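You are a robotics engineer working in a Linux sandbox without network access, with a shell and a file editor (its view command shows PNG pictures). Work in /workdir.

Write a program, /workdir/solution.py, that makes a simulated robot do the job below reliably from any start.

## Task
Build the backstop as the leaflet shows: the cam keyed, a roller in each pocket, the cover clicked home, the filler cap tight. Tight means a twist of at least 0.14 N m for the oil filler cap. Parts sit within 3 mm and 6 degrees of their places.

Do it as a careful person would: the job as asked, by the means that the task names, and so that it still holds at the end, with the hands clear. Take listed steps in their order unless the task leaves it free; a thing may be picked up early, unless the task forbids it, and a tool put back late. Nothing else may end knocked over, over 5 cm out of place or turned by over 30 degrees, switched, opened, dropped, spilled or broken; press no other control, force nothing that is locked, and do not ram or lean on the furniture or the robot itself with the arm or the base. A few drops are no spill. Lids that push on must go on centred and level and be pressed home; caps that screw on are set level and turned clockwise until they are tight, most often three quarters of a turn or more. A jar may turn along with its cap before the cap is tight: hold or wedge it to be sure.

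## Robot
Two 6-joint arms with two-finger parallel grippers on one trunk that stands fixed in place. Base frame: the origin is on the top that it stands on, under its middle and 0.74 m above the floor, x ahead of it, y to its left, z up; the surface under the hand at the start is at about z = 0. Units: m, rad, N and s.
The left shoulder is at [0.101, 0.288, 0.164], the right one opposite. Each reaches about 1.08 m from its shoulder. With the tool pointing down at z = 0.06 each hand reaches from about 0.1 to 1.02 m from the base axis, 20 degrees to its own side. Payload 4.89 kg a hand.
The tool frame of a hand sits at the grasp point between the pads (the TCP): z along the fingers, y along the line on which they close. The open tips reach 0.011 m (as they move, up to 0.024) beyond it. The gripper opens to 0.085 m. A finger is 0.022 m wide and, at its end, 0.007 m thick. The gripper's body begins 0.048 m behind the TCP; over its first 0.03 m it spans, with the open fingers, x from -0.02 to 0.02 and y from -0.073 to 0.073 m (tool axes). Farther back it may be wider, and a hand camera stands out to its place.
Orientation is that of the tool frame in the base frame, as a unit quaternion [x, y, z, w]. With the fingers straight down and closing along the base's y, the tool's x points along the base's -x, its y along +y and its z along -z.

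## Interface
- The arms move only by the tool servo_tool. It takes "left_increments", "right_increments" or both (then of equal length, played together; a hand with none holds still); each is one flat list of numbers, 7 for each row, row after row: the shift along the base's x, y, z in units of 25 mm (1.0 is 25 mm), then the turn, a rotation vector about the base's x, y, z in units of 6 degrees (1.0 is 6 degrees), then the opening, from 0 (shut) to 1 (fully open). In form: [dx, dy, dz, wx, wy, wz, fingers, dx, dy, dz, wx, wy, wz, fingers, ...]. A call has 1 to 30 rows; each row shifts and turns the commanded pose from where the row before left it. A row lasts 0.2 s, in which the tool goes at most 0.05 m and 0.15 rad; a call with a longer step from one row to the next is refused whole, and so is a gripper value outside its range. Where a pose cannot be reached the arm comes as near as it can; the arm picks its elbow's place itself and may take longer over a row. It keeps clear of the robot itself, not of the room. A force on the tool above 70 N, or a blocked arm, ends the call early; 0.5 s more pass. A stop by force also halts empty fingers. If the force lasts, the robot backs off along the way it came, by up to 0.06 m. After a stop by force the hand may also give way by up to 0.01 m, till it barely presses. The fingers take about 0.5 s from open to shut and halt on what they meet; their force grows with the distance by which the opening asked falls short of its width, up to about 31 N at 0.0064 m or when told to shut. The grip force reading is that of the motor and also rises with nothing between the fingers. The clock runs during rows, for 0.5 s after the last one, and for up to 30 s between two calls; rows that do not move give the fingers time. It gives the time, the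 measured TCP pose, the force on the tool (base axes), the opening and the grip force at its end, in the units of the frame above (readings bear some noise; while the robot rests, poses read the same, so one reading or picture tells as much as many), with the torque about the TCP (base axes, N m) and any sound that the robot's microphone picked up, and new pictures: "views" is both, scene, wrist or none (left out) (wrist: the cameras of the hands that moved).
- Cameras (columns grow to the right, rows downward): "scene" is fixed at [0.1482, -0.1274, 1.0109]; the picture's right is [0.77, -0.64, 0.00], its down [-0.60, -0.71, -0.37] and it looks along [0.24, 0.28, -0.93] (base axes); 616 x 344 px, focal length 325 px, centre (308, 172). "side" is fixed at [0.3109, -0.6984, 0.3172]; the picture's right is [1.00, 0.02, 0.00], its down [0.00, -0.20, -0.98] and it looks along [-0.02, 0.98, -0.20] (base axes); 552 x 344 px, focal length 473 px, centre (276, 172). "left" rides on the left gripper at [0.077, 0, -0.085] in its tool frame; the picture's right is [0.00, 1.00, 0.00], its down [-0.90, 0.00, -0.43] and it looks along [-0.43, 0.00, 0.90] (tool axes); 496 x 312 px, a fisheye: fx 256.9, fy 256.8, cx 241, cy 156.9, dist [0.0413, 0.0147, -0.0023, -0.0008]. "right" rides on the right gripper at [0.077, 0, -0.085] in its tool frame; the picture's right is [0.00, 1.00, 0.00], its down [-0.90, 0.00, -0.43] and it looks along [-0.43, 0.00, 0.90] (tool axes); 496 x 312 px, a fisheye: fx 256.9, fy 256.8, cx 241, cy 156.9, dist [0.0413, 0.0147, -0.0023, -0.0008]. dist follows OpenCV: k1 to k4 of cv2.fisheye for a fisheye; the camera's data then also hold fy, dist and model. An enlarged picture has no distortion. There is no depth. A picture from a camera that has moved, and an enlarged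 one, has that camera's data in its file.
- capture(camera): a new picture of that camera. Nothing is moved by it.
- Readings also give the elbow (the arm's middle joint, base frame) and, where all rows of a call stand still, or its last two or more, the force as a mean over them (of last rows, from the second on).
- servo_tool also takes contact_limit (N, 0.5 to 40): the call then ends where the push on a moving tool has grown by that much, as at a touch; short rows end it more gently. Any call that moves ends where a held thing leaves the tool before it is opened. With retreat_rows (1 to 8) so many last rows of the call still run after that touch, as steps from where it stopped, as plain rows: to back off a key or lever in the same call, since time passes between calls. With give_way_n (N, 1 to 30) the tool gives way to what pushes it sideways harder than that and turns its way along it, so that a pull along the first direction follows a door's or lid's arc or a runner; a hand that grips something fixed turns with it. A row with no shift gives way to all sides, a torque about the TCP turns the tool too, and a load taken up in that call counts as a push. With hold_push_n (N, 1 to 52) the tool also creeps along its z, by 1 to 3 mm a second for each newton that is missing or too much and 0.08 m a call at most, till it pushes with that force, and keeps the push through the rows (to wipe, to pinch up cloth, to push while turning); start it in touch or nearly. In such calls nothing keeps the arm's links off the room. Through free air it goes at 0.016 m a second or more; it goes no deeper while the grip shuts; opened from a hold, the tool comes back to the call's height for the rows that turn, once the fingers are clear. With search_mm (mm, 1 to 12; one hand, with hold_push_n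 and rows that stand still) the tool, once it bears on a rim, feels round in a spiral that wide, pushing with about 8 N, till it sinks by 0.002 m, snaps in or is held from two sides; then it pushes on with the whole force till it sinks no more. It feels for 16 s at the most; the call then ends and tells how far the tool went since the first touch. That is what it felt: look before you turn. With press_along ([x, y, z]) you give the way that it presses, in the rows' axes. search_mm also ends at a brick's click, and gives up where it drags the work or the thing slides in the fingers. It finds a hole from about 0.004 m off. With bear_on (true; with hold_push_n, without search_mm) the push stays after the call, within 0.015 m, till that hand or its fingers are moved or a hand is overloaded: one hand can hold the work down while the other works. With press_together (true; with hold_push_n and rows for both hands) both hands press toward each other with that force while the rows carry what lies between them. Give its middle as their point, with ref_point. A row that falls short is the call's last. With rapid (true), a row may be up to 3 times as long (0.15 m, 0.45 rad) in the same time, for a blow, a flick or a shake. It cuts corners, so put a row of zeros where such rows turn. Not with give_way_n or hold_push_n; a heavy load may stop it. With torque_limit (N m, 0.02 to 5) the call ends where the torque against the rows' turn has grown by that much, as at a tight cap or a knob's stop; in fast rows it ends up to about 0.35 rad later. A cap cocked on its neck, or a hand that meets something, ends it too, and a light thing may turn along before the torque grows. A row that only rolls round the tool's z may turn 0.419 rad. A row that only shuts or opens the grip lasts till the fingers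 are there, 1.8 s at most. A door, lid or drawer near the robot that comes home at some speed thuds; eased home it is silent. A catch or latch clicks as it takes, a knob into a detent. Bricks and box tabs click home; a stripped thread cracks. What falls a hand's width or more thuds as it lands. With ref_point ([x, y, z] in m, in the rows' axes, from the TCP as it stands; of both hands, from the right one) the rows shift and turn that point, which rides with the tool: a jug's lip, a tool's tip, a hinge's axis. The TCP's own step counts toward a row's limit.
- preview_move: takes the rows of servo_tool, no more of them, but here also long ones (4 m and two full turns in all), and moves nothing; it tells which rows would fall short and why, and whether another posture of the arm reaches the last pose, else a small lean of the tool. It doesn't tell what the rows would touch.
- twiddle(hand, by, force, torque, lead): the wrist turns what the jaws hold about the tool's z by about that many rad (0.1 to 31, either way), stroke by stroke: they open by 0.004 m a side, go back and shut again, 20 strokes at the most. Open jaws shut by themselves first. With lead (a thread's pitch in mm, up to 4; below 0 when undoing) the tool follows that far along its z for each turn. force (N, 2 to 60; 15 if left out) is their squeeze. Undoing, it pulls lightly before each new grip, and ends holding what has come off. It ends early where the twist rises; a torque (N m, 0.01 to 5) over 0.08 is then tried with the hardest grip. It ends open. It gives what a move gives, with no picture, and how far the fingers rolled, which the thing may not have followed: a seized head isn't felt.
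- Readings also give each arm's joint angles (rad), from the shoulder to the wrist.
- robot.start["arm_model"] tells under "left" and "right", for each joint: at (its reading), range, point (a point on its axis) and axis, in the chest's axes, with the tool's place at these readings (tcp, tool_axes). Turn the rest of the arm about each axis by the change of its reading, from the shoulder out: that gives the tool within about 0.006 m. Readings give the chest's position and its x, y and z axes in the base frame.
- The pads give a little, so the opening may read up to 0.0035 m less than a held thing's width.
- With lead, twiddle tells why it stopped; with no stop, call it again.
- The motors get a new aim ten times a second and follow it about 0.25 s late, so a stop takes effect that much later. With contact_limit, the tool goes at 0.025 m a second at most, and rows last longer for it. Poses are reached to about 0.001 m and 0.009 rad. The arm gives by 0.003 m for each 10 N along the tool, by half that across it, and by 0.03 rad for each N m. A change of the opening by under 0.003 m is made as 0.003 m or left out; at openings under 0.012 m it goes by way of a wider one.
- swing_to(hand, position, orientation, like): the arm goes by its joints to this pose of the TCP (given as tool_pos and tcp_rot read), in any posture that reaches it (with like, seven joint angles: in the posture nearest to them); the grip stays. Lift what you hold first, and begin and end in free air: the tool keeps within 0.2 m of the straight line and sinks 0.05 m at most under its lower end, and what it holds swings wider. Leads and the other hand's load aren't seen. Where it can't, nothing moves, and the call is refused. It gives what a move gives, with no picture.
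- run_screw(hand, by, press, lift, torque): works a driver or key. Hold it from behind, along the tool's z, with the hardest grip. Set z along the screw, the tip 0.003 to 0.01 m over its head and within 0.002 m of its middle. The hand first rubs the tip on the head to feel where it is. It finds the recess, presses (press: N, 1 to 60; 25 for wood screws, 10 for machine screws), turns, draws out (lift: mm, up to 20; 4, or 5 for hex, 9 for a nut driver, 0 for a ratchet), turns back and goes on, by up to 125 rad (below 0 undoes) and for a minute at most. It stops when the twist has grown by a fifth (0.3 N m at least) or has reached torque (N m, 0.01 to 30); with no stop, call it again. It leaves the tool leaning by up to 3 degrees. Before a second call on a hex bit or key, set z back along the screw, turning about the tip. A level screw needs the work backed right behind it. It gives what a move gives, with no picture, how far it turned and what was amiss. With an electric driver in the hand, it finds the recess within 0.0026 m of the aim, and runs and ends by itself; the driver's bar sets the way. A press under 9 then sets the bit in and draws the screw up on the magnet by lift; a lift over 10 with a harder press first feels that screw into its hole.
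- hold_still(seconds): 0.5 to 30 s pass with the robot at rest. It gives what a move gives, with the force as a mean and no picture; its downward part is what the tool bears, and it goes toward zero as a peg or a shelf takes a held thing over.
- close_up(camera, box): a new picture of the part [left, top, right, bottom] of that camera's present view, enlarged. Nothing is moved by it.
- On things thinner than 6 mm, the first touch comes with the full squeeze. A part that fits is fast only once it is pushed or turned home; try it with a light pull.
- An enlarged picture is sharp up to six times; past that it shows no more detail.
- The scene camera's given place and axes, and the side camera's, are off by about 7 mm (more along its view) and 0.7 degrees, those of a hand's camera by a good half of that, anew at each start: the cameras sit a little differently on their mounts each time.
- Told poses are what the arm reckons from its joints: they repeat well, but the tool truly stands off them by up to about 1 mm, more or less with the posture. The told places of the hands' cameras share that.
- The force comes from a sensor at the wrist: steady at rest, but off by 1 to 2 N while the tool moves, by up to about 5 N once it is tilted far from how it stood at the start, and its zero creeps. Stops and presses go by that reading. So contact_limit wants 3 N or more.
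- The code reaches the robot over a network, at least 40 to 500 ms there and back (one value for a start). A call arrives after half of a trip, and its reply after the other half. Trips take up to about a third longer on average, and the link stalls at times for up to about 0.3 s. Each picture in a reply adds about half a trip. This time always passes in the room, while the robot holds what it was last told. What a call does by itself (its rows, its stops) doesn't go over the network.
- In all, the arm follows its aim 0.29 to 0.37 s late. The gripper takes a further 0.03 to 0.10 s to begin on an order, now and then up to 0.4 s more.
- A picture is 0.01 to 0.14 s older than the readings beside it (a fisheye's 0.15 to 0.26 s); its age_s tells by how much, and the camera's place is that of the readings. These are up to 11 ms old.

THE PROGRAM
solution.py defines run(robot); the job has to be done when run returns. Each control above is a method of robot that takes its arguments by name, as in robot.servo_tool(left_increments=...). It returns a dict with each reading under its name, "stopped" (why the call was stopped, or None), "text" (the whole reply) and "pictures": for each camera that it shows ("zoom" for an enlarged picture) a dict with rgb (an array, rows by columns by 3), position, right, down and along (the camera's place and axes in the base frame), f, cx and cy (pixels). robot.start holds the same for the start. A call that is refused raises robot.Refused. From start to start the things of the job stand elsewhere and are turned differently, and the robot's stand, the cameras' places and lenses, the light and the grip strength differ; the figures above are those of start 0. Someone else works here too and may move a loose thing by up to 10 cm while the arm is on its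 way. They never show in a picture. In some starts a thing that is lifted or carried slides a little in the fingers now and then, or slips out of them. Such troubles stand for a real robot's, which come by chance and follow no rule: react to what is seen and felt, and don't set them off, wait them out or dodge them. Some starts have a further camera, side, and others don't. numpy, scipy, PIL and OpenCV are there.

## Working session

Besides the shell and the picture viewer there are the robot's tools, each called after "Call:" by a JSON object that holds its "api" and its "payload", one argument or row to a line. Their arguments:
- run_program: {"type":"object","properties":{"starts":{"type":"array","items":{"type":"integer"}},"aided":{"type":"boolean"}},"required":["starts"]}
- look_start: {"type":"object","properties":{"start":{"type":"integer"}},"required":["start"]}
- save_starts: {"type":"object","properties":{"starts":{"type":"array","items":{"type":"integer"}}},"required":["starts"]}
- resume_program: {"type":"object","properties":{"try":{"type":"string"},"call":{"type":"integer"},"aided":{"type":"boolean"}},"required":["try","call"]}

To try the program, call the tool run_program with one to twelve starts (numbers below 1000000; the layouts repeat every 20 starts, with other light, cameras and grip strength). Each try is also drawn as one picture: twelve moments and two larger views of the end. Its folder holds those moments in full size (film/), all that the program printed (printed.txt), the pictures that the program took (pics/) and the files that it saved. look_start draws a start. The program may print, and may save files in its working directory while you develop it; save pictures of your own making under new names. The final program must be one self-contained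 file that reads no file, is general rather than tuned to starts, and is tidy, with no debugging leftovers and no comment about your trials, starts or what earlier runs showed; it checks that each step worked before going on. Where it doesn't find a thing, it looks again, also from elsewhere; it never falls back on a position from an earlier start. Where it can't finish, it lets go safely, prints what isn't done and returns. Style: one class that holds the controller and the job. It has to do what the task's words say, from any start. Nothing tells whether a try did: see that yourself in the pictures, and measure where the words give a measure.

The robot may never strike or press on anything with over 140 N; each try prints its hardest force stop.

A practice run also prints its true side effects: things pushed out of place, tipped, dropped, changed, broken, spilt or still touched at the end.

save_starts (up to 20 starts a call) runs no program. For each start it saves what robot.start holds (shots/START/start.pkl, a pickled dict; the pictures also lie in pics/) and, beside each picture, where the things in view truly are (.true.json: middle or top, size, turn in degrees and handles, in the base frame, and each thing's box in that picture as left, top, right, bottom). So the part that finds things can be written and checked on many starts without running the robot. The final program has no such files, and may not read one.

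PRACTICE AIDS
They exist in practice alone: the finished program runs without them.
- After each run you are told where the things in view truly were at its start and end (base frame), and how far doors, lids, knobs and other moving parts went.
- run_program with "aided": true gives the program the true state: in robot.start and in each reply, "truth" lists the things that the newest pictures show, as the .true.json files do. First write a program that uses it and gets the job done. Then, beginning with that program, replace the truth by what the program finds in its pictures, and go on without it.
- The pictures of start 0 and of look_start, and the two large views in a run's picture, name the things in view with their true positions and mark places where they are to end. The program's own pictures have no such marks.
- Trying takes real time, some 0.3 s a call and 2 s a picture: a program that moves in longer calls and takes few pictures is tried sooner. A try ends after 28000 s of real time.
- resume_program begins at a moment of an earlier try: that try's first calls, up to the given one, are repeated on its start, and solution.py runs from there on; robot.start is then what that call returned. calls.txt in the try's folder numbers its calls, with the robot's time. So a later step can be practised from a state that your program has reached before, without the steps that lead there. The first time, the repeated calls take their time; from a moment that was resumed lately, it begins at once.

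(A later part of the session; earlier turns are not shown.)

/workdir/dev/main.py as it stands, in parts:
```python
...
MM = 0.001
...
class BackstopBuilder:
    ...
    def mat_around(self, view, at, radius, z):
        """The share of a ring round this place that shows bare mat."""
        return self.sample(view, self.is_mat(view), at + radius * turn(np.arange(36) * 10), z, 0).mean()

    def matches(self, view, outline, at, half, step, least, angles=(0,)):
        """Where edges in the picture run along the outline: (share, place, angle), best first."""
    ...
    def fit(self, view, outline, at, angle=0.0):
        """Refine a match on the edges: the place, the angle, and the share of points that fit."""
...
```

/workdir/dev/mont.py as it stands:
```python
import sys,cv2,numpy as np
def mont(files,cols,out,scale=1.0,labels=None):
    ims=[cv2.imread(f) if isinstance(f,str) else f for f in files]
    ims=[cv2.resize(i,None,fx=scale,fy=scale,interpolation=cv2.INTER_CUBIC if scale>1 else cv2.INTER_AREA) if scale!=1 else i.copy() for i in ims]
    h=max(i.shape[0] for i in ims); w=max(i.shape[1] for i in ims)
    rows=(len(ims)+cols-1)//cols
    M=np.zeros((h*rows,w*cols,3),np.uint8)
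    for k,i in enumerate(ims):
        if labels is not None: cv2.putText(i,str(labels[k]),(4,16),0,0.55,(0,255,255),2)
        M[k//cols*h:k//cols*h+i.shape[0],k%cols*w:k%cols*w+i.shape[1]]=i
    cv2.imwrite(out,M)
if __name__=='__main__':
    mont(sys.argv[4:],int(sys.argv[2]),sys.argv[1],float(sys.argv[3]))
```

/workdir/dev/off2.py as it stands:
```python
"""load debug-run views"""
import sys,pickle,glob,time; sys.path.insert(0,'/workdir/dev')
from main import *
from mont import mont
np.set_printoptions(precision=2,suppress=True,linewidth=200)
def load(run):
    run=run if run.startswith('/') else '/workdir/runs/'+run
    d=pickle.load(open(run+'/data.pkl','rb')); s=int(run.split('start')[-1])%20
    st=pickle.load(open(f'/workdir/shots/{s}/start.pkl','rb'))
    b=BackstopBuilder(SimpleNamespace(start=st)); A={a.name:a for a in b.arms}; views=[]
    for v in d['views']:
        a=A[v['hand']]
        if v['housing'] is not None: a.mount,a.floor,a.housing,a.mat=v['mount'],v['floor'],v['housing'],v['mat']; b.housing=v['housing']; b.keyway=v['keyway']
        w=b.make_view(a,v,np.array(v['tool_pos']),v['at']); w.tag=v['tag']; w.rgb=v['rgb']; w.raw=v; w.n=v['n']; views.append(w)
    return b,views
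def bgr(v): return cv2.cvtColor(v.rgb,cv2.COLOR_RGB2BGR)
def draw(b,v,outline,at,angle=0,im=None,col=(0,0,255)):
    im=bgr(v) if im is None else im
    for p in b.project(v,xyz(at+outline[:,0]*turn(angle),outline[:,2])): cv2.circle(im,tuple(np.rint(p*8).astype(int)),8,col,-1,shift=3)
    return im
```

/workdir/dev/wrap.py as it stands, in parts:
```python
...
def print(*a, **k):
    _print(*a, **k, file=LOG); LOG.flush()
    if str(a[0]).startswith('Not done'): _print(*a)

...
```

```bash
cd /workdir; cat runs/031_start239/log.txt
```

```text
start hand -142 100.7 cap (-94.0, [0.064, 0.087], 0) cover (84.0, [0.045, 0.072]) rel -178.0 T -0.11 F [0.7 0.9 0.8] o 0.0288
zero 0.02
open hand 107 102.0 cap (-94.0, [0.064, 0.087], 0) cover (84.0, [0.045, 0.072]) rel -178.0 T 0.02 F [ 0.  -0.1  0.6] o 0.0388
shut hand 107 102.1 cap (-94.0, [0.064, 0.087], 0) cover (84.0, [0.045, 0.072]) rel -178.0 T 0.02 F [0.5 0.2 0.9] o 0.0292
push 0 0.18 0.150 hand 103 102.1 cap (-98.0, [0.064, 0.087], 0) cover (84.0, [0.045, 0.072]) rel 178.0 T 0.14 F [-0.3 -0.1  0.6] o 0.0292
push 0 0.19 0.163 hand 99 102.0 cap (-102.0, [0.064, 0.087], 0) cover (84.0, [0.045, 0.072]) rel 174.0 T 0.15 F [0.3 0.3 0.4] o 0.0292
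push 0 0.21 0.183 hand 96 102.0 cap (-105.0, [0.064, 0.087], 0) cover (84.0, [0.045, 0.072]) rel 171.0 T 0.17 F [0.1 0.1 0.4] o 0.0292
push 0 0.23 0.170 hand 91 102.0 cap (-109.0, [0.064, 0.087], 0) cover (83.0, [0.045, 0.072]) rel 168.0 T 0.16 F [-0.5  0.2  0.3] o 0.0292
push 0 0.23 0.167 hand 87 102.0 cap (-114.0, [0.064, 0.087], 0) cover (82.0, [0.045, 0.072]) rel 164.0 T 0.16 F [0.2 0.4 0.3] o 0.0292
push 0 0.27 0.107 hand 83 102.0 cap (-115.0, [0.064, 0.087], 0) cover (82.0, [0.045, 0.072]) rel 163.0 T 0.1 F [-0.4 -0.1  0.3] o 0.0288
push 0 0.34 0.190 hand 79 102.0 cap (-116.0, [0.064, 0.087], 0) cover (80.0, [0.045, 0.072]) rel 164.0 T 0.19 F [-0.3  0.5  0.3] o 0.0288
push 0 0.36 0.193 hand 76 102.0 cap (-118.0, [0.064, 0.087], 0) cover (78.0, [0.045, 0.072]) rel 164.0 T 0.19 F [0.  0.6 0.5] o 0.0288
zero 0.035
open hand 107 102.7 cap (-118.0, [0.064, 0.087], 0) cover (78.0, [0.045, 0.072]) rel 164.0 T 0.04 F [-0.1  0.7  0.4] o 0.0396
shut hand 107 102.8 cap (-118.0, [0.064, 0.087], 0) cover (78.0, [0.045, 0.072]) rel 164.0 T 0.04 F [-0.2  0.3  0.6] o 0.0284
push 6 0.41 0.200 hand 103 102.7 cap (-120.0, [0.064, 0.087], 0) cover (76.0, [0.045, 0.072]) rel 164.0 T 0.19 F [-1.9 -2.1  7.8] o 0.0288
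push 6 0.44 0.213 hand 99 102.6 cap (-123.0, [0.064, 0.087], 0) cover (74.0, [0.045, 0.072]) rel 163.0 T 0.21 F [-2.   0.4  5.2] o 0.0288
push 6 0.58 0.210 hand 96 102.5 cap (-125.0, [0.064, 0.087], 0) cover (71.0, [0.045, 0.072]) rel 164.0 T 0.22 F [-1.6  1.5  5.6] o 0.0288
push 6 0.42 0.193 hand 91 102.4 cap (-128.0, [0.064, 0.087], 0) cover (69.0, [0.045, 0.072]) rel 163.0 T 0.19 F [-1.7  0.5  5.3] o 0.0292
push 6 0.4 0.193 hand 87 102.4 cap (-130.0, [0.064, 0.087], 0) cover (66.0, [0.045, 0.072]) rel 164.0 T 0.19 F [-1.4 -1.9  5.3] o 0.0292
push 6 0.35 0.193 hand 84 102.3 cap (-132.0, [0.064, 0.087], 0) cover (64.0, [0.045, 0.072]) rel 164.0 T 0.19 F [-1.2 -2.1  5.3] o 0.0292
push 6 0.38 0.193 hand 80 102.2 cap (-134.0, [0.064, 0.087], 0) cover (62.0, [0.045, 0.072]) rel 164.0 T 0.19 F [-1.1 -1.4  5. ] o 0.0296
push 6 0.41 0.193 hand 75 101.9 cap (-136.0, [0.064, 0.087], 0) cover (60.0, [0.045, 0.072]) rel 164.0 T 0.19 F [-1.1 -2.2  5.1] o 0.0296
zero 0.03
open hand 107 101.5 cap (-136.0, [0.064, 0.087], 0) cover (60.0, [0.045, 0.072]) rel 164.0 T 0.04 F [-0.1  0.5  0.8] o 0.0392
shut hand 107 101.7 cap (-136.0, [0.064, 0.087], 0) cover (60.0, [0.045, 0.072]) rel 164.0 T 0.02 F [0.9 1.  0.6] o 0.0296
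push 17 0.34 0.193 hand 104 101.5 cap (-138.0, [0.064, 0.087], 0) cover (58.0, [0.045, 0.072]) rel 164.0 T 0.18 F [-3.5  2.3 16. ] o 0.0296
push 17 0.39 0.213 hand 99 101.3 cap (-140.0, [0.064, 0.087], 0) cover (57.0, [0.045, 0.072]) rel 163.0 T 0.21 F [-3.2  2.6 16.3] o 0.0296
push 17 0.34 0.193 hand 96 101.1 cap (-141.0, [0.064, 0.087], 0) cover (55.0, [0.045, 0.072]) rel 164.0 T 0.18 F [-3.1 -0.4 16. ] o 0.0296
push 17 0.31 0.193 hand 92 100.7 cap (-143.0, [0.064, 0.087], 0) cover (54.0, [0.045, 0.072]) rel 163.0 T 0.18 F [-3.1 -0.9 15.8] o 0.0292
push 17 0.29 0.180 hand 87 100.4 cap (-144.0, [0.064, 0.087], 0) cover (52.0, [0.045, 0.072]) rel 164.0 T 0.16 F [-2.6 -1.  13.2] o 0.0292
push 17 0.23 0.133 hand 83 100.2 cap (-145.0, [0.064, 0.087], 0) cover (52.0, [0.045, 0.072]) rel 163.0 T 0.09 F [-1.6 -1.  12.6] o 0.0288
push 17 0.3 0.190 hand 79 99.9 cap (-146.0, [0.064, 0.087], 0) cover (50.0, [0.045, 0.072]) rel 164.0 T 0.18 F [-2.8  1.7 13.9] o 0.0284
push 17 0.5 0.210 hand 75 99.7 cap (-148.0, [0.064, 0.087], 0) cover (48.0, [0.045, 0.072]) rel 164.0 T 0.21 F [-1.9  2.5 11.7] o 0.0288
zero 0.022500000000000003
open hand 107 102.1 cap (-148.0, [0.064, 0.087], 0) cover (48.0, [0.045, 0.072]) rel 164.0 T 0.02 F [-0.3  0.8  0.6] o 0.0396
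shut hand 107 102.1 cap (-148.0, [0.064, 0.087], 0) cover (48.0, [0.045, 0.072]) rel 164.0 T 0.03 F [0.8 0.9 0.5] o 0.0284
push 30 0.32 0.190 hand 103 101.0 cap (-149.0, [0.064, 0.087], 0) cover (47.0, [0.045, 0.072]) rel 164.0 T 0.18 F [-5.9  4.8 28.4] o 0.0288
push 30 0.38 0.207 hand 99 100.4 cap (-151.0, [0.064, 0.087], 0) cover (46.0, [0.045, 0.072]) rel 163.0 T 0.22 F [-6.   1.7 25.7] o 0.0292
push 30 0.32 0.197 hand 96 100.0 cap (-153.0, [0.064, 0.087], 0) cover (44.0, [0.045, 0.072]) rel 163.0 T 0.2 F [-5.   1.4 23.8] o 0.0292
push 30 0.31 0.187 hand 91 99.2 cap (-154.0, [0.064, 0.087], 0) cover (42.0, [0.045, 0.072]) rel 164.0 T 0.19 F [-5.   1.1 23.4] o 0.0292
push 30 0.32 0.163 hand 87 98.6 cap (-156.0, [0.064, 0.087], 0) cover (41.0, [0.045, 0.072]) rel 163.0 T 0.16 F [-4.5  0.8 21.7] o 0.0296
push 30 0.25 0.100 hand 83 98.0 cap (-156.0, [0.064, 0.087], 0) cover (40.0, [0.045, 0.072]) rel 164.0 T 0.08 F [-3.4  1.1 19.3] o 0.0296
push 30 0.27 0.190 hand 79 97.3 cap (-157.0, [0.064, 0.087], 0) cover (39.0, [0.045, 0.072]) rel 164.0 T 0.18 F [-4.   0.5 19.1] o 0.0296
push 30 0.26 0.187 hand 75 96.8 cap (-158.0, [0.064, 0.087], 0) cover (38.0, [0.045, 0.072]) rel 164.0 T 0.18 F [-2.9  0.6 15.9] o 0.0292
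end hand 75 120.8 cap (-158.0, [0.064, 0.087], 0) cover (38.0, [0.045, 0.072]) rel 164.0 T 0.01 F [0.2 1.  0.2] o 0.0388
[548] t=891 end
```

```bash
cd /workdir/runs; for r in 0[12]*_start* 030*; do [ -f $r/log.txt ] && grep -B3 -h "DROPPED" $r/log.txt | grep -v preview | sed "s/^/$r /" | cut -c1-150; done | grep -E "DROPPED|inspect|STOP" | tail -40; ls -d *_start* | wc -l
```

```text
030_start211 [230] t=334 inspect right roller (321.0,-205.0) -> ('(319.8,-204.1)', 0.0, 0.0, 0.0)
030_start211    [242] 351.9 STOP servo_tool: stopped in row 5 (right hand): the held thing left the tool; the commanded pose is now the
030_start211 [243] t=353 DROPPED at (324.5,-187.3) 146
030_start237 [155] t=260 inspect left roller (259.0,45.0) -> ('(259.2,44.9)', -0.0, 0.0, 0.0)
030_start237    [165] 274.9 STOP servo_tool: stopped in row 10 (left hand): the held thing left the tool; the commanded pose is now the
030_start237 [166] t=276 DROPPED at (369.5,81.4) 146
030_start237 [176] t=286 inspect left roller (516.0,40.0) -> ('(516.2,39.1)', 0.0, 0.0, 0.0)
030_start237    [188] 303.2 STOP servo_tool: stopped in row 5 (left hand): the held thing left the tool; the commanded pose is now the 
030_start237 [189] t=304 DROPPED at (499.2,47.6) 145
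65
```

```bash
cd /workdir/runs; grep -v preview 030_start211/log.txt | sed -n 14,60p | cut -c1-160; echo; grep -v preview 030_start237/log.txt | sed -n 14,70p | cut -c1-160
```

```text
[138] t=212 install roller
[143] t=217 inspect left roller (368.0,194.0) -> ('(368.1,194.1)', -0.0, 0.0, 0.0)
[153] t=232 pick roller True yaw -71 tilt 30 open 0.012
[161] t=244 insert True foot 25.5 open 0.012 F [-1.8  1.2  0.3]
[168] t=252 sees [('(-0.1,0.4)', 18.4, 1.0)]
[168] t=252 install roller
[175] t=264 inspect right roller (163.0,-137.0) -> ('(162.6,-136.5)', -0.0, 0.0, 0.0)
[182] t=274 pick roller True yaw 4 tilt 30 open 0.0115
[191] t=287 insert True foot 25.0 open 0.0115 F [ 1.1 -1.4 -0.4]
[198] t=294 sees [('(-0.1,0.0)', 26.7, 0.91)]
[198] t=294 install roller
[203] t=299 inspect right roller (367.0,-168.0) -> ('(366.1,-167.3)', -0.0, 0.0, 0.0)
[210] t=309 pick roller True yaw 92 tilt 30 open 0.0115
[218] t=322 insert True foot 25.2 open 0.0115 F [ 0.6 -1.3 -0.8]
[225] t=329 sees [('(0.2,0.1)', -7.4, 1.0)]
[225] t=329 install roller
[230] t=334 inspect right roller (321.0,-205.0) -> ('(319.8,-204.1)', 0.0, 0.0, 0.0)
[240] t=350 pick roller True yaw 22 tilt 30 open 0.0115
   [242] 351.9 STOP servo_tool: stopped in row 5 (right hand): the held thing left the tool; the commanded pose is now the
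[243] t=353 DROPPED at (324.5,-187.3) 146
[248] t=359 sees []
[253] t=364 inspect right roller (426.0,-207.0) -> ('(426.4,-206.2)', 0.0, 0.0, 0.0)
[263] t=377 pick roller True yaw 17 tilt 30 open 0.0115
[271] t=390 insert True foot 25.1 open 0.0115 F [-1.6  0.1 -1.3]
[278] t=397 sees [('(0.3,0.2)', 6.9, 1.0)]
[278] t=397 install roller
[285] t=410 inspect left roller (45.6,12.0) -> None
[324] t=470 inspect left roller (45.8,12.3) -> None
[331] t=483 inspect right roller (335.2,-212.0) -> ('(334.2,-211.5)', -30.7, 90.0, 0.0)
[339] t=495 pick roller True yaw -31 tilt 50 open 0.012
[346] t=508 put_down (404.0,-244.0) yaw 107 tilt -40 foot 0.1
[356] t=518 inspect right roller (404.0,-244.0) -> None
[405] t=621 inspect left roller (593.8,542.7) -> None
[410] t=627 inspect left roller (238.9,541.6) -> None
[415] t=632 inspect left roller (262.4,538.8) -> None
[420] t=636 inspect left roller (250.1,523.1) -> None
[425] t=642 inspect left roller (596.7,505.7) -> None
[435] t=652 inspect left roller (246.9,501.7) -> None
[440] t=656 inspect left roller (380.5,440.3) -> None
[458] t=681 inspect right roller (120.5,389.6) -> None
[485] t=690 inspect right roller (38.1,290.2) -> None
[494] t=714 inspect left roller (597.4,287.8) -> None
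[499] t=718 inspect left roller (612.4,283.7) -> None
[508] t=741 inspect right roller (52.8,242.8) -> None
[522] t=767 inspect left roller (242.4,177.8) -> None
[529] t=780 inspect right roller (42.0,-18.7) -> None
[534] t=786 inspect right roller (525.2,-181.4) -> None

[150] t=255 press 59.7 12 proud 0.3
[150] t=255 install roller
[155] t=260 inspect left roller (259.0,45.0) -> ('(259.2,44.9)', -0.0, 0.0, 0.0)
[163] t=272 pick roller True yaw 6 tilt 30 open 0.0121
   [165] 274.9 STOP servo_tool: stopped in row 10 (left hand): the held thing left the tool; the commanded pose is now the
[166] t=276 DROPPED at (369.5,81.4) 146
[171] t=281 sees []
[176] t=286 inspect left roller (516.0,40.0) -> ('(516.2,39.1)', 0.0, 0.0, 0.0)
[186] t=301 pick roller True yaw 83 tilt 30 open 0.0121
   [188] 303.2 STOP servo_tool: stopped in row 5 (left hand): the held thing left the tool; the commanded pose is now the 
[189] t=304 DROPPED at (499.2,47.6) 145
[194] t=310 sees []
[199] t=315 inspect left roller (270.0,2.0) -> ('(270.3,1.6)', -0.0, 0.0, 0.0)
[206] t=325 pick roller True yaw 78 tilt 30 open 0.0115
[214] t=338 insert True foot 25.8 open 0.0115 F [-0.2 -0.5  0.1]
[221] t=345 sees [('(0.2,-0.2)', 5.9, 1.0)]
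[221] t=345 install roller
[228] t=358 inspect right roller (485.0,-75.0) -> ('(485.5,-73.7)', 0.0, 0.0, 0.0)
[238] t=372 pick roller True yaw 0 tilt 30 open 0.0115
[246] t=386 insert True foot 25.1 open 0.0115 F [ 1.6 -1.3  1.3]
[253] t=394 sees [('(0.2,0.3)', 31.2, 0.94)]
[253] t=394 install roller
[258] t=400 inspect right roller (157.0,-182.0) -> ('(157.6,-181.7)', 0.0, 0.0, 0.0)
[267] t=413 pick roller True yaw 102 tilt 30 open 0.0115
[272] t=423 insert True foot 25.5 open 0.0115 F [ 0.4 -0.5  1.4]
[279] t=431 sees [('(0.2,-0.7)', 9.8, 1.0)]
[279] t=431 install roller
[287] t=446 inspect right roller (194.0,210.1) -> None
[297] t=471 inspect left roller (208.1,177.1) -> None
[336] t=535 inspect left roller (513.8,35.1) -> ('(515.4,34.2)', 74.1, 90.0, 0.0)
[344] t=550 pick roller True yaw 74 tilt -35 open 0.0121
[351] t=565 put_down (500.0,-52.0) yaw -95 tilt 55 foot -0.2
[358] t=579 inspect right roller (500.0,-52.0) -> ('(500.5,-51.7)', -0.0, 0.0, 0.0)
[368] t=593 pick roller True yaw -21 tilt 30 open 0.0121
[388] t=624 insert True foot 25.1 open 0.0115 F [-0.8  0.6  0.5]
[395] t=632 sees [('(0.3,0.3)', 18.3, 1.0)]
[395] t=632 install roller
[402] t=646 inspect left roller (380.3,0.4) -> ('(379.8,-0.8)', -55.0, 90.0, 0.0)
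[411] t=663 pick roller False yaw 125 tilt -30 open 0.022
[488] t=807 inspect right roller (347.5,-94.6) -> ('(348.1,-94.9)', -73.3, 90.0, 0.0)
[495] t=819 pick roller False yaw -73 tilt -30 open 0.0223
[508] t=851 inspect left roller (85.3,-362.2) -> None
[521] t=863 inspect left roller (600.4,529.5) -> None
[526] t=870 inspect left roller (268.7,525.1) -> None
[539] t=904 inspect right roller (122.0,389.9) -> None
[562] t=933 inspect left roller (124.3,167.8) -> None
[569] t=947 inspect right roller (47.9,-7.2) -> None
[574] t=953 inspect right roller (127.0,-147.7) -> None
[579] t=961 inspect right roller (599.6,-265.6) -> None
[595] t=989 inspect left roller (24.2,-377.5) -> None
[659] t=1070 inspect right roller (350.3,-96.2) -> ('(348.0,-94.8)', -73.4, 90.0, 0.0)
[666] t=1082 pick roller False yaw -73 tilt -30 open 0.0223
[673] t=1094 inspect left roller (267.2,524.8) -> None
[678] t=1103 inspect left roller (46.4,6.0) -> None
[685] t=1118 inspect right roller (42.5,-18.8) -> None
[695] t=1132 inspect right roller (613.6,-254.2) -> None
[705] t=1142 inspect right roller (600.0,-265.1) -> None
```

```bash
cd /workdir/runs; for r in *_start*; do [ -f $r/log.txt ] && grep -H "left the tool" $r/log.txt | cut -c1-110; done; echo; ls -d *_start* | tr '\n' ' '
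```

```text
018_start0/log.txt:   [319] 467.4 STOP servo_tool: stopped in row 24 (left hand): the held thing left the tool
020_start43/log.txt:   [316] 517.9 STOP servo_tool: stopped in row 18 (right hand): the held thing left the to
023_start204/log.txt:   [318] 455.7 STOP servo_tool: stopped in row 9 (right hand): the held thing left the to
023_start210/log.txt:   [328] 560.2 STOP servo_tool: stopped in row 9 (left hand): the held thing left the too
023_start211/log.txt:   [195] 285.8 STOP servo_tool: stopped in row 1 (right hand): the held thing left the to
023_start211/log.txt:   [278] 393.4 STOP servo_tool: stopped in row 20 (right hand): the held thing left the t
023_start213/log.txt:   [266] 371.3 STOP servo_tool: stopped in row 27 (right hand): the held thing left the t
024_start211/log.txt:   [34] 67.6 STOP servo_tool: stopped in row 4 (right hand): the held thing left the tool
024_start213/log.txt:   [12] 23.8 STOP servo_tool: stopped in row 7 (left hand): the held thing left the tool;
030_start211/log.txt:   [242] 351.9 STOP servo_tool: stopped in row 5 (right hand): the held thing left the to
030_start237/log.txt:   [165] 274.9 STOP servo_tool: stopped in row 10 (left hand): the held thing left the to
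030_start237/log.txt:   [188] 303.2 STOP servo_tool: stopped in row 5 (left hand): the held thing left the too

002_start0 003_start0 004_start0 005_start0 006_start0 007_start0 008_start0 009_start0 010_start0 011_start0 012_start0 013_start0 014_start0 015_start27 015_start38 016_start103 016_start126 016_start151 016_start17 016_start173 016_start48 016_start69 016_start90 017_start7 018_start0 018_start1 019_start1 019_start107 019_start22 019_start43 019_start64 019_start85 020_start107 020_start22 020_start43 021_start21 021_start22 021_start43 022_start21 023_start204 023_start205 023_start206 023_start210 023_start211 023_start212 023_start213 023_start214 023_start215 023_start216 024_start204 024_start211 024_start213 025_start215 026_start215 027_start215 028_start215 029_start215 030_start211 030_start213 030_start228 030_start229 030_start237 030_start238 030_start239 031_start239 
```

```bash
cd /workdir/runs; for x in "018_start0 319" "020_start43 316" "023_start204 318" "023_start210 328" "023_start211 195" "023_start211 278" "023_start213 266" "024_start211 34" "024_start213 12"; do set -- $x; echo "== $x"; grep -v preview $1/log.txt | grep -B2 -A2 "\[$2\].*left the tool" | cut -c1-130; [ -f $1/trace.txt ] && (cd ../dev; awk -v n=$2 '$1>=n-2 && $1<=n' ../runs/$1/trace.txt | cut -c1-130); done
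```

```text
== 018_start0 319
cap 0.8 -172.54696246473753 [-0.19  0.12  0.03] [-1.6 -2.9  0.6] False
cap -1.1 -172.88993822149789 [ 0.13 -0.03  0.02] [-0.4 -3.7  0.6] False
   [319] 467.4 STOP servo_tool: stopped in row 24 (left hand): the held thing left the tool; the commanded pose is now the measure
cap -7.4 -51.182446600472964 [0.04 0.06 0.01] [ 0.2 -0.3  0.9] True
  twist -0.01  twist 0.0  twist 0.0  twist 0.01  twist -0.01  twist -0.01  twist -0.01  twist 0.0[ 0.09  0.06 -0.02]
== 020_start43 316
cap -0.6 -100.38906833505987 [-0.2   0.07  0.01] [-0.6  1.1 -0.5] False
cap -3.2 -100.30087762399643 [-0.07  0.23  0.03] [-2.5 -0.1 -0.3] False
   [316] 517.9 STOP servo_tool: stopped in row 18 (right hand): the held thing left the tool; the commanded pose is now th
cap -8.7 62.92979705616491 [-0.1   0.04  0.  ] [ 0.2  0.8 -0.2] True
  twist 0.0  twist 0.02  twist 0.01  twist 0.03  twist 0.02  twist 0.01  twist 0.02  twist 0.01[-0.03  0.12  0.01]
314 512.3 servo r 13 {} aim [390.   94.8 107.2] 184.8 0.5 err [0.6 0.4 4.8] [-0.26  0.23 -0.08] F [0.4, 0.4, -0.6] T [-0.04, 0.08,
315 513.7 servo r 1 {} aim [390.   94.8 107.2] 184.8 0.5 err [0.6 0.5 5.6] [-0.26  0.35 -0.2 ] F [-0.3, 0.2, 1.9] T [-0.06, 0.07, 
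316 517.9 servo r 30 {'torque_limit': 0.09} aim [390.    94.8  106.04] -23.8 0.5 err [0.4  0.3  6.66] [ 0.05 -0.46 86.69] F [0.2, 
== 023_start204 318
[309] t=442 inspect right cover (270.0,412.0) -> ('(271.1,411.8)', 0.0, 0.0, 0.0)
[317] t=453 pick cover True yaw -33 open 0.0528
   [318] 455.7 STOP servo_tool: stopped in row 9 (right hand): the held thing left the tool; the commanded pose is now the
[319] t=457 insert False z 102.7 open 0.0 F [-0.7  1.3 -0.6]
[337] t=499 inspect right cover (295.9,331.9) -> ('(295.3,331.0)', 0.0, 0.0, 0.0)
317 453.3 servo r 4 {} aim [271.13 411.79  63.11] -33.2 0.0 err [-0.03 -0.09 -0.51] [-0.18 -0.19  0.17] F [-0.7, 0.7, -3.4] T [-0.
318 455.7 servo r 20 {} aim [389.65  95.29 100.6 ] -33.2 0.0 err [-73.75 196.61   2.4 ] [ 0.47 -0.02  0.17] F [-0.6, 1.3, -0.6] T 
== 023_start210 328
[316] t=540 inspect left cover (496.0,404.0) -> ('(496.4,402.9)', 0.0, 0.0, 0.0)
[327] t=558 pick cover True yaw 5 open 0.0528
   [328] 560.2 STOP servo_tool: stopped in row 9 (left hand): the held thing left the tool; the commanded pose is now the 
[329] t=562 insert False z 102.3 open 0.0 F [-0.4  0.7  0.1]
[339] t=576 inspect left cover (471.5,328.9) -> ('(471.5,328.8)', 0.0, 0.0, 0.0)
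327 557.6 servo l 4 {} aim [496.37 402.93  63.02] 5.5 0.0 err [ 0.43  0.07 -0.32] [ 0.35 -0.1   0.13] F [-0.2, -0.1, -1.9] T [0.0,
328 560.2 servo l 20 {} aim [390.94  95.94 101.  ] 5.5 0.0 err [ 67.56 194.96   1.3 ] [ 0.24 -0.22  0.01] F [-0.4, 0.5, 0.2] T [-0
== 023_start211 195
[193] t=285 pick roller True yaw 4 open 0.0079
pocket 108 0 106.63896370580909
   [195] 285.8 STOP servo_tool: stopped in row 1 (right hand): the held thing left the tool; the commanded pose is now the
[196] t=287 insert False z 78.3 open 0.0 F [ 0.3  0.3 -1.5]
[201] t=293 inspect right roller (366.0,-168.0) -> ('(366.2,-167.3)', -0.0, 0.0, 0.0)
193 285.0 servo r 3 {} aim [ 166.65 -136.33   75.16] 3.9 30.0 err [ 0.15  0.63 -0.26] [ 0.09  0.16 -0.01] F [-0.3, 0.3, -1.5] T [-
195 285.8 servo r 21 {} aim [346.69  21.81 103.2 ] 106.6 30.0 err [-180.09 -157.51  -25.1 ] [   0.12    0.04 -102.75] F [0.0, 0.3,
== 023_start211 278
[276] t=389 pick roller True yaw 152 open 0.0115
pocket 252 0 -109.36103629419091
   [278] 393.4 STOP servo_tool: stopped in row 20 (right hand): the held thing left the tool; the commanded pose is now th
[279] t=394 insert False z 115.2 open 0.0 F [ 1.  -1.1 -0.6]
[286] t=407 inspect left roller (46.1,11.8) -> None
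276 388.6 servo r 3 {} aim [ 422.49 -204.51   75.16] 152.0 30.0 err [-0.29 -0.29 -0.26] [ 0.05  0.11 -0.25] F [0.9, -2.4, -1.1] T 
278 393.4 servo r 30 {} aim [372.16 -20.32 115.16] -24.4 30.0 err [ 20.04 -76.38  -0.16] [-0.07  0.22 72.36] F [1.5, -1.2, -0.6] T
== 023_start213 266
[264] t=365 pick roller True yaw 151 open 0.0115
pocket 252 0 -109.58220580162717
   [266] 371.3 STOP servo_tool: stopped in row 27 (right hand): the held thing left the tool; the commanded pose is now th
[267] t=372 insert False z 114.9 open 0.0 F [ 0.9 -1.2 -1. ]
[274] t=384 inspect left roller (351.0,263.8) -> None
264 364.9 servo r 3 {} aim [ 376.45 -221.88   76.11] 150.8 30.0 err [-0.35 -0.02 -0.11] [ 0.05 -0.18  0.25] F [1.5, 0.8, -0.3] T [
266 371.3 servo r 30 {} aim [391.01   7.89 116.11] -25.0 30.0 err [ -2.31 -28.29  -0.41] [ 0.04  0.04 21.52] F [0.7, -1.2, -0.8] T
== 024_start211 34
down -9.999999999999593e-05
roller 0.0115 40.6
   [34] 67.6 STOP servo_tool: stopped in row 4 (right hand): the held thing left the tool; the commanded pose is now the
roller 0.0115 40.7
down -0.0001999999999999988
32 66.1 servo r 11 {} aim [320. -54. 100.] 0.0 0.0 err [ 0.2 -0.1 -0.6] [-0.    0.11  0.11] F [-0.4, -0.5, -0.6] T [0.09, -0.06, 0
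34 67.6 servo r 11 {} aim [ 320. -204.  100.] 0.0 0.0 err [-0.1 99.2  0.5] [0.23 0.   0.11] F [0.3, -0.6, -0.4] T [0.08, 0.06, 0.0
== 024_start213 12
cam 0.0397 34.3
   [12] 23.8 STOP servo_tool: stopped in row 7 (left hand): the held thing left the tool; the commanded pose is now the 
roller 0.0122 35.0
down -0.0002999999999999982
10 21.7 servo l 1 {} aim [340. 238.  43.] 0.0 0.0 err [0.7 0.4 0.3] [0. 0. 0.] F [0.5, -0.3, 2.6] T [0.21, 0.02, -0.03] o 0.0397 
12 23.8 servo l 8 {} aim [340. 238. 113.] 0.0 0.0 err [  0.3   0.2 -13.8] [ 0.   -0.34  0.  ] F [0.5, 0.2, -0.3] T [0.03, 0.09, -0
```

```bash
cd /workdir/dev; cp main.py main_v3.py; cat > t31.py <<'E'
# upright-roller matching on all recorded roller close-ups: match score and fit share, for true upright tops and for everything else
from off2 import *
import glob,os
rows=[]
for run in sorted(glob.glob('/workdir/runs/030_*')+glob.glob('/workdir/runs/023_*')):
    try: b,views=load(run)
    except Exception as e: print(run,e); continue
    for v in views:
        if v.tag!='roller' or not v.raw.get('truth'): continue
        R=[t for t in v.raw['truth'] if 'roller' in t['name']]
        for m,at,_ in b.matches(v,b.ROLLER_TOP,v.at,0.025,0.25*MM,0.4):
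            at,_,sh=b.fit(v,b.ROLLER_TOP,at)
            ar=b.mat_around(v,at,10*MM,0.025)
            d=[(abs(complex(*t['centre'][:2])-at),t['tilt']) for t in R] or [(1,0)]
            d,tilt=min(d)
            kind='up' if d<2.5*MM and tilt<5 else 'lying' if d<16*MM and tilt>45 else 'other'
            rows.append((kind,m,sh,ar,os.path.basename(run),v.n))
import pickle; pickle.dump(rows,open('t31.pkl','wb'))
for k in ('up','lying','other'):
    r=[x for x in rows if x[0]==k and x[3]>0.45]
    print(k,len(r))
    r=sorted(r,key=lambda x:x[1]+x[2],reverse=k!='up')[:8]
    for x in r: print('  ',np.round(x[1:4],2),x[4:])
E
python t31.py
```

```text
up 88
   [0.86 0.91 1.  ] ('030_start211', 203)
   [0.91 0.91 1.  ] ('023_start205', 207)
   [0.83 1.   1.  ] ('030_start238', 208)
   [0.94 1.   0.75] ('023_start205', 324)
   [0.96 1.   1.  ] ('023_start210', 214)
   [0.97 1.   1.  ] ('023_start206', 235)
   [0.97 1.   1.  ] ('023_start214', 214)
   [0.97 1.   1.  ] ('023_start214', 242)
lying 5
   [0.7  0.75 1.  ] ('030_start211', 351)
   [0.4  0.5  0.86] ('030_start211', 331)
   [0.42 0.41 0.84] ('030_start237', 402)
   [0.41 0.38 0.83] ('030_start237', 336)
   [0.4  0.34 0.83] ('030_start237', 659)
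other 38
   [0.53 0.56 0.91] ('023_start212', 271)
   [0.52 0.56 0.92] ('023_start211', 182)
   [0.58 0.5  0.93] ('030_start228', 171)
   [0.49 0.56 0.92] ('023_start212', 240)
   [0.55 0.5  0.54] ('030_start211', 545)
   [0.54 0.5  0.92] ('023_start215', 174)
   [0.51 0.53 0.92] ('030_start211', 175)
   [0.55 0.47 0.97] ('030_start228', 199)
```

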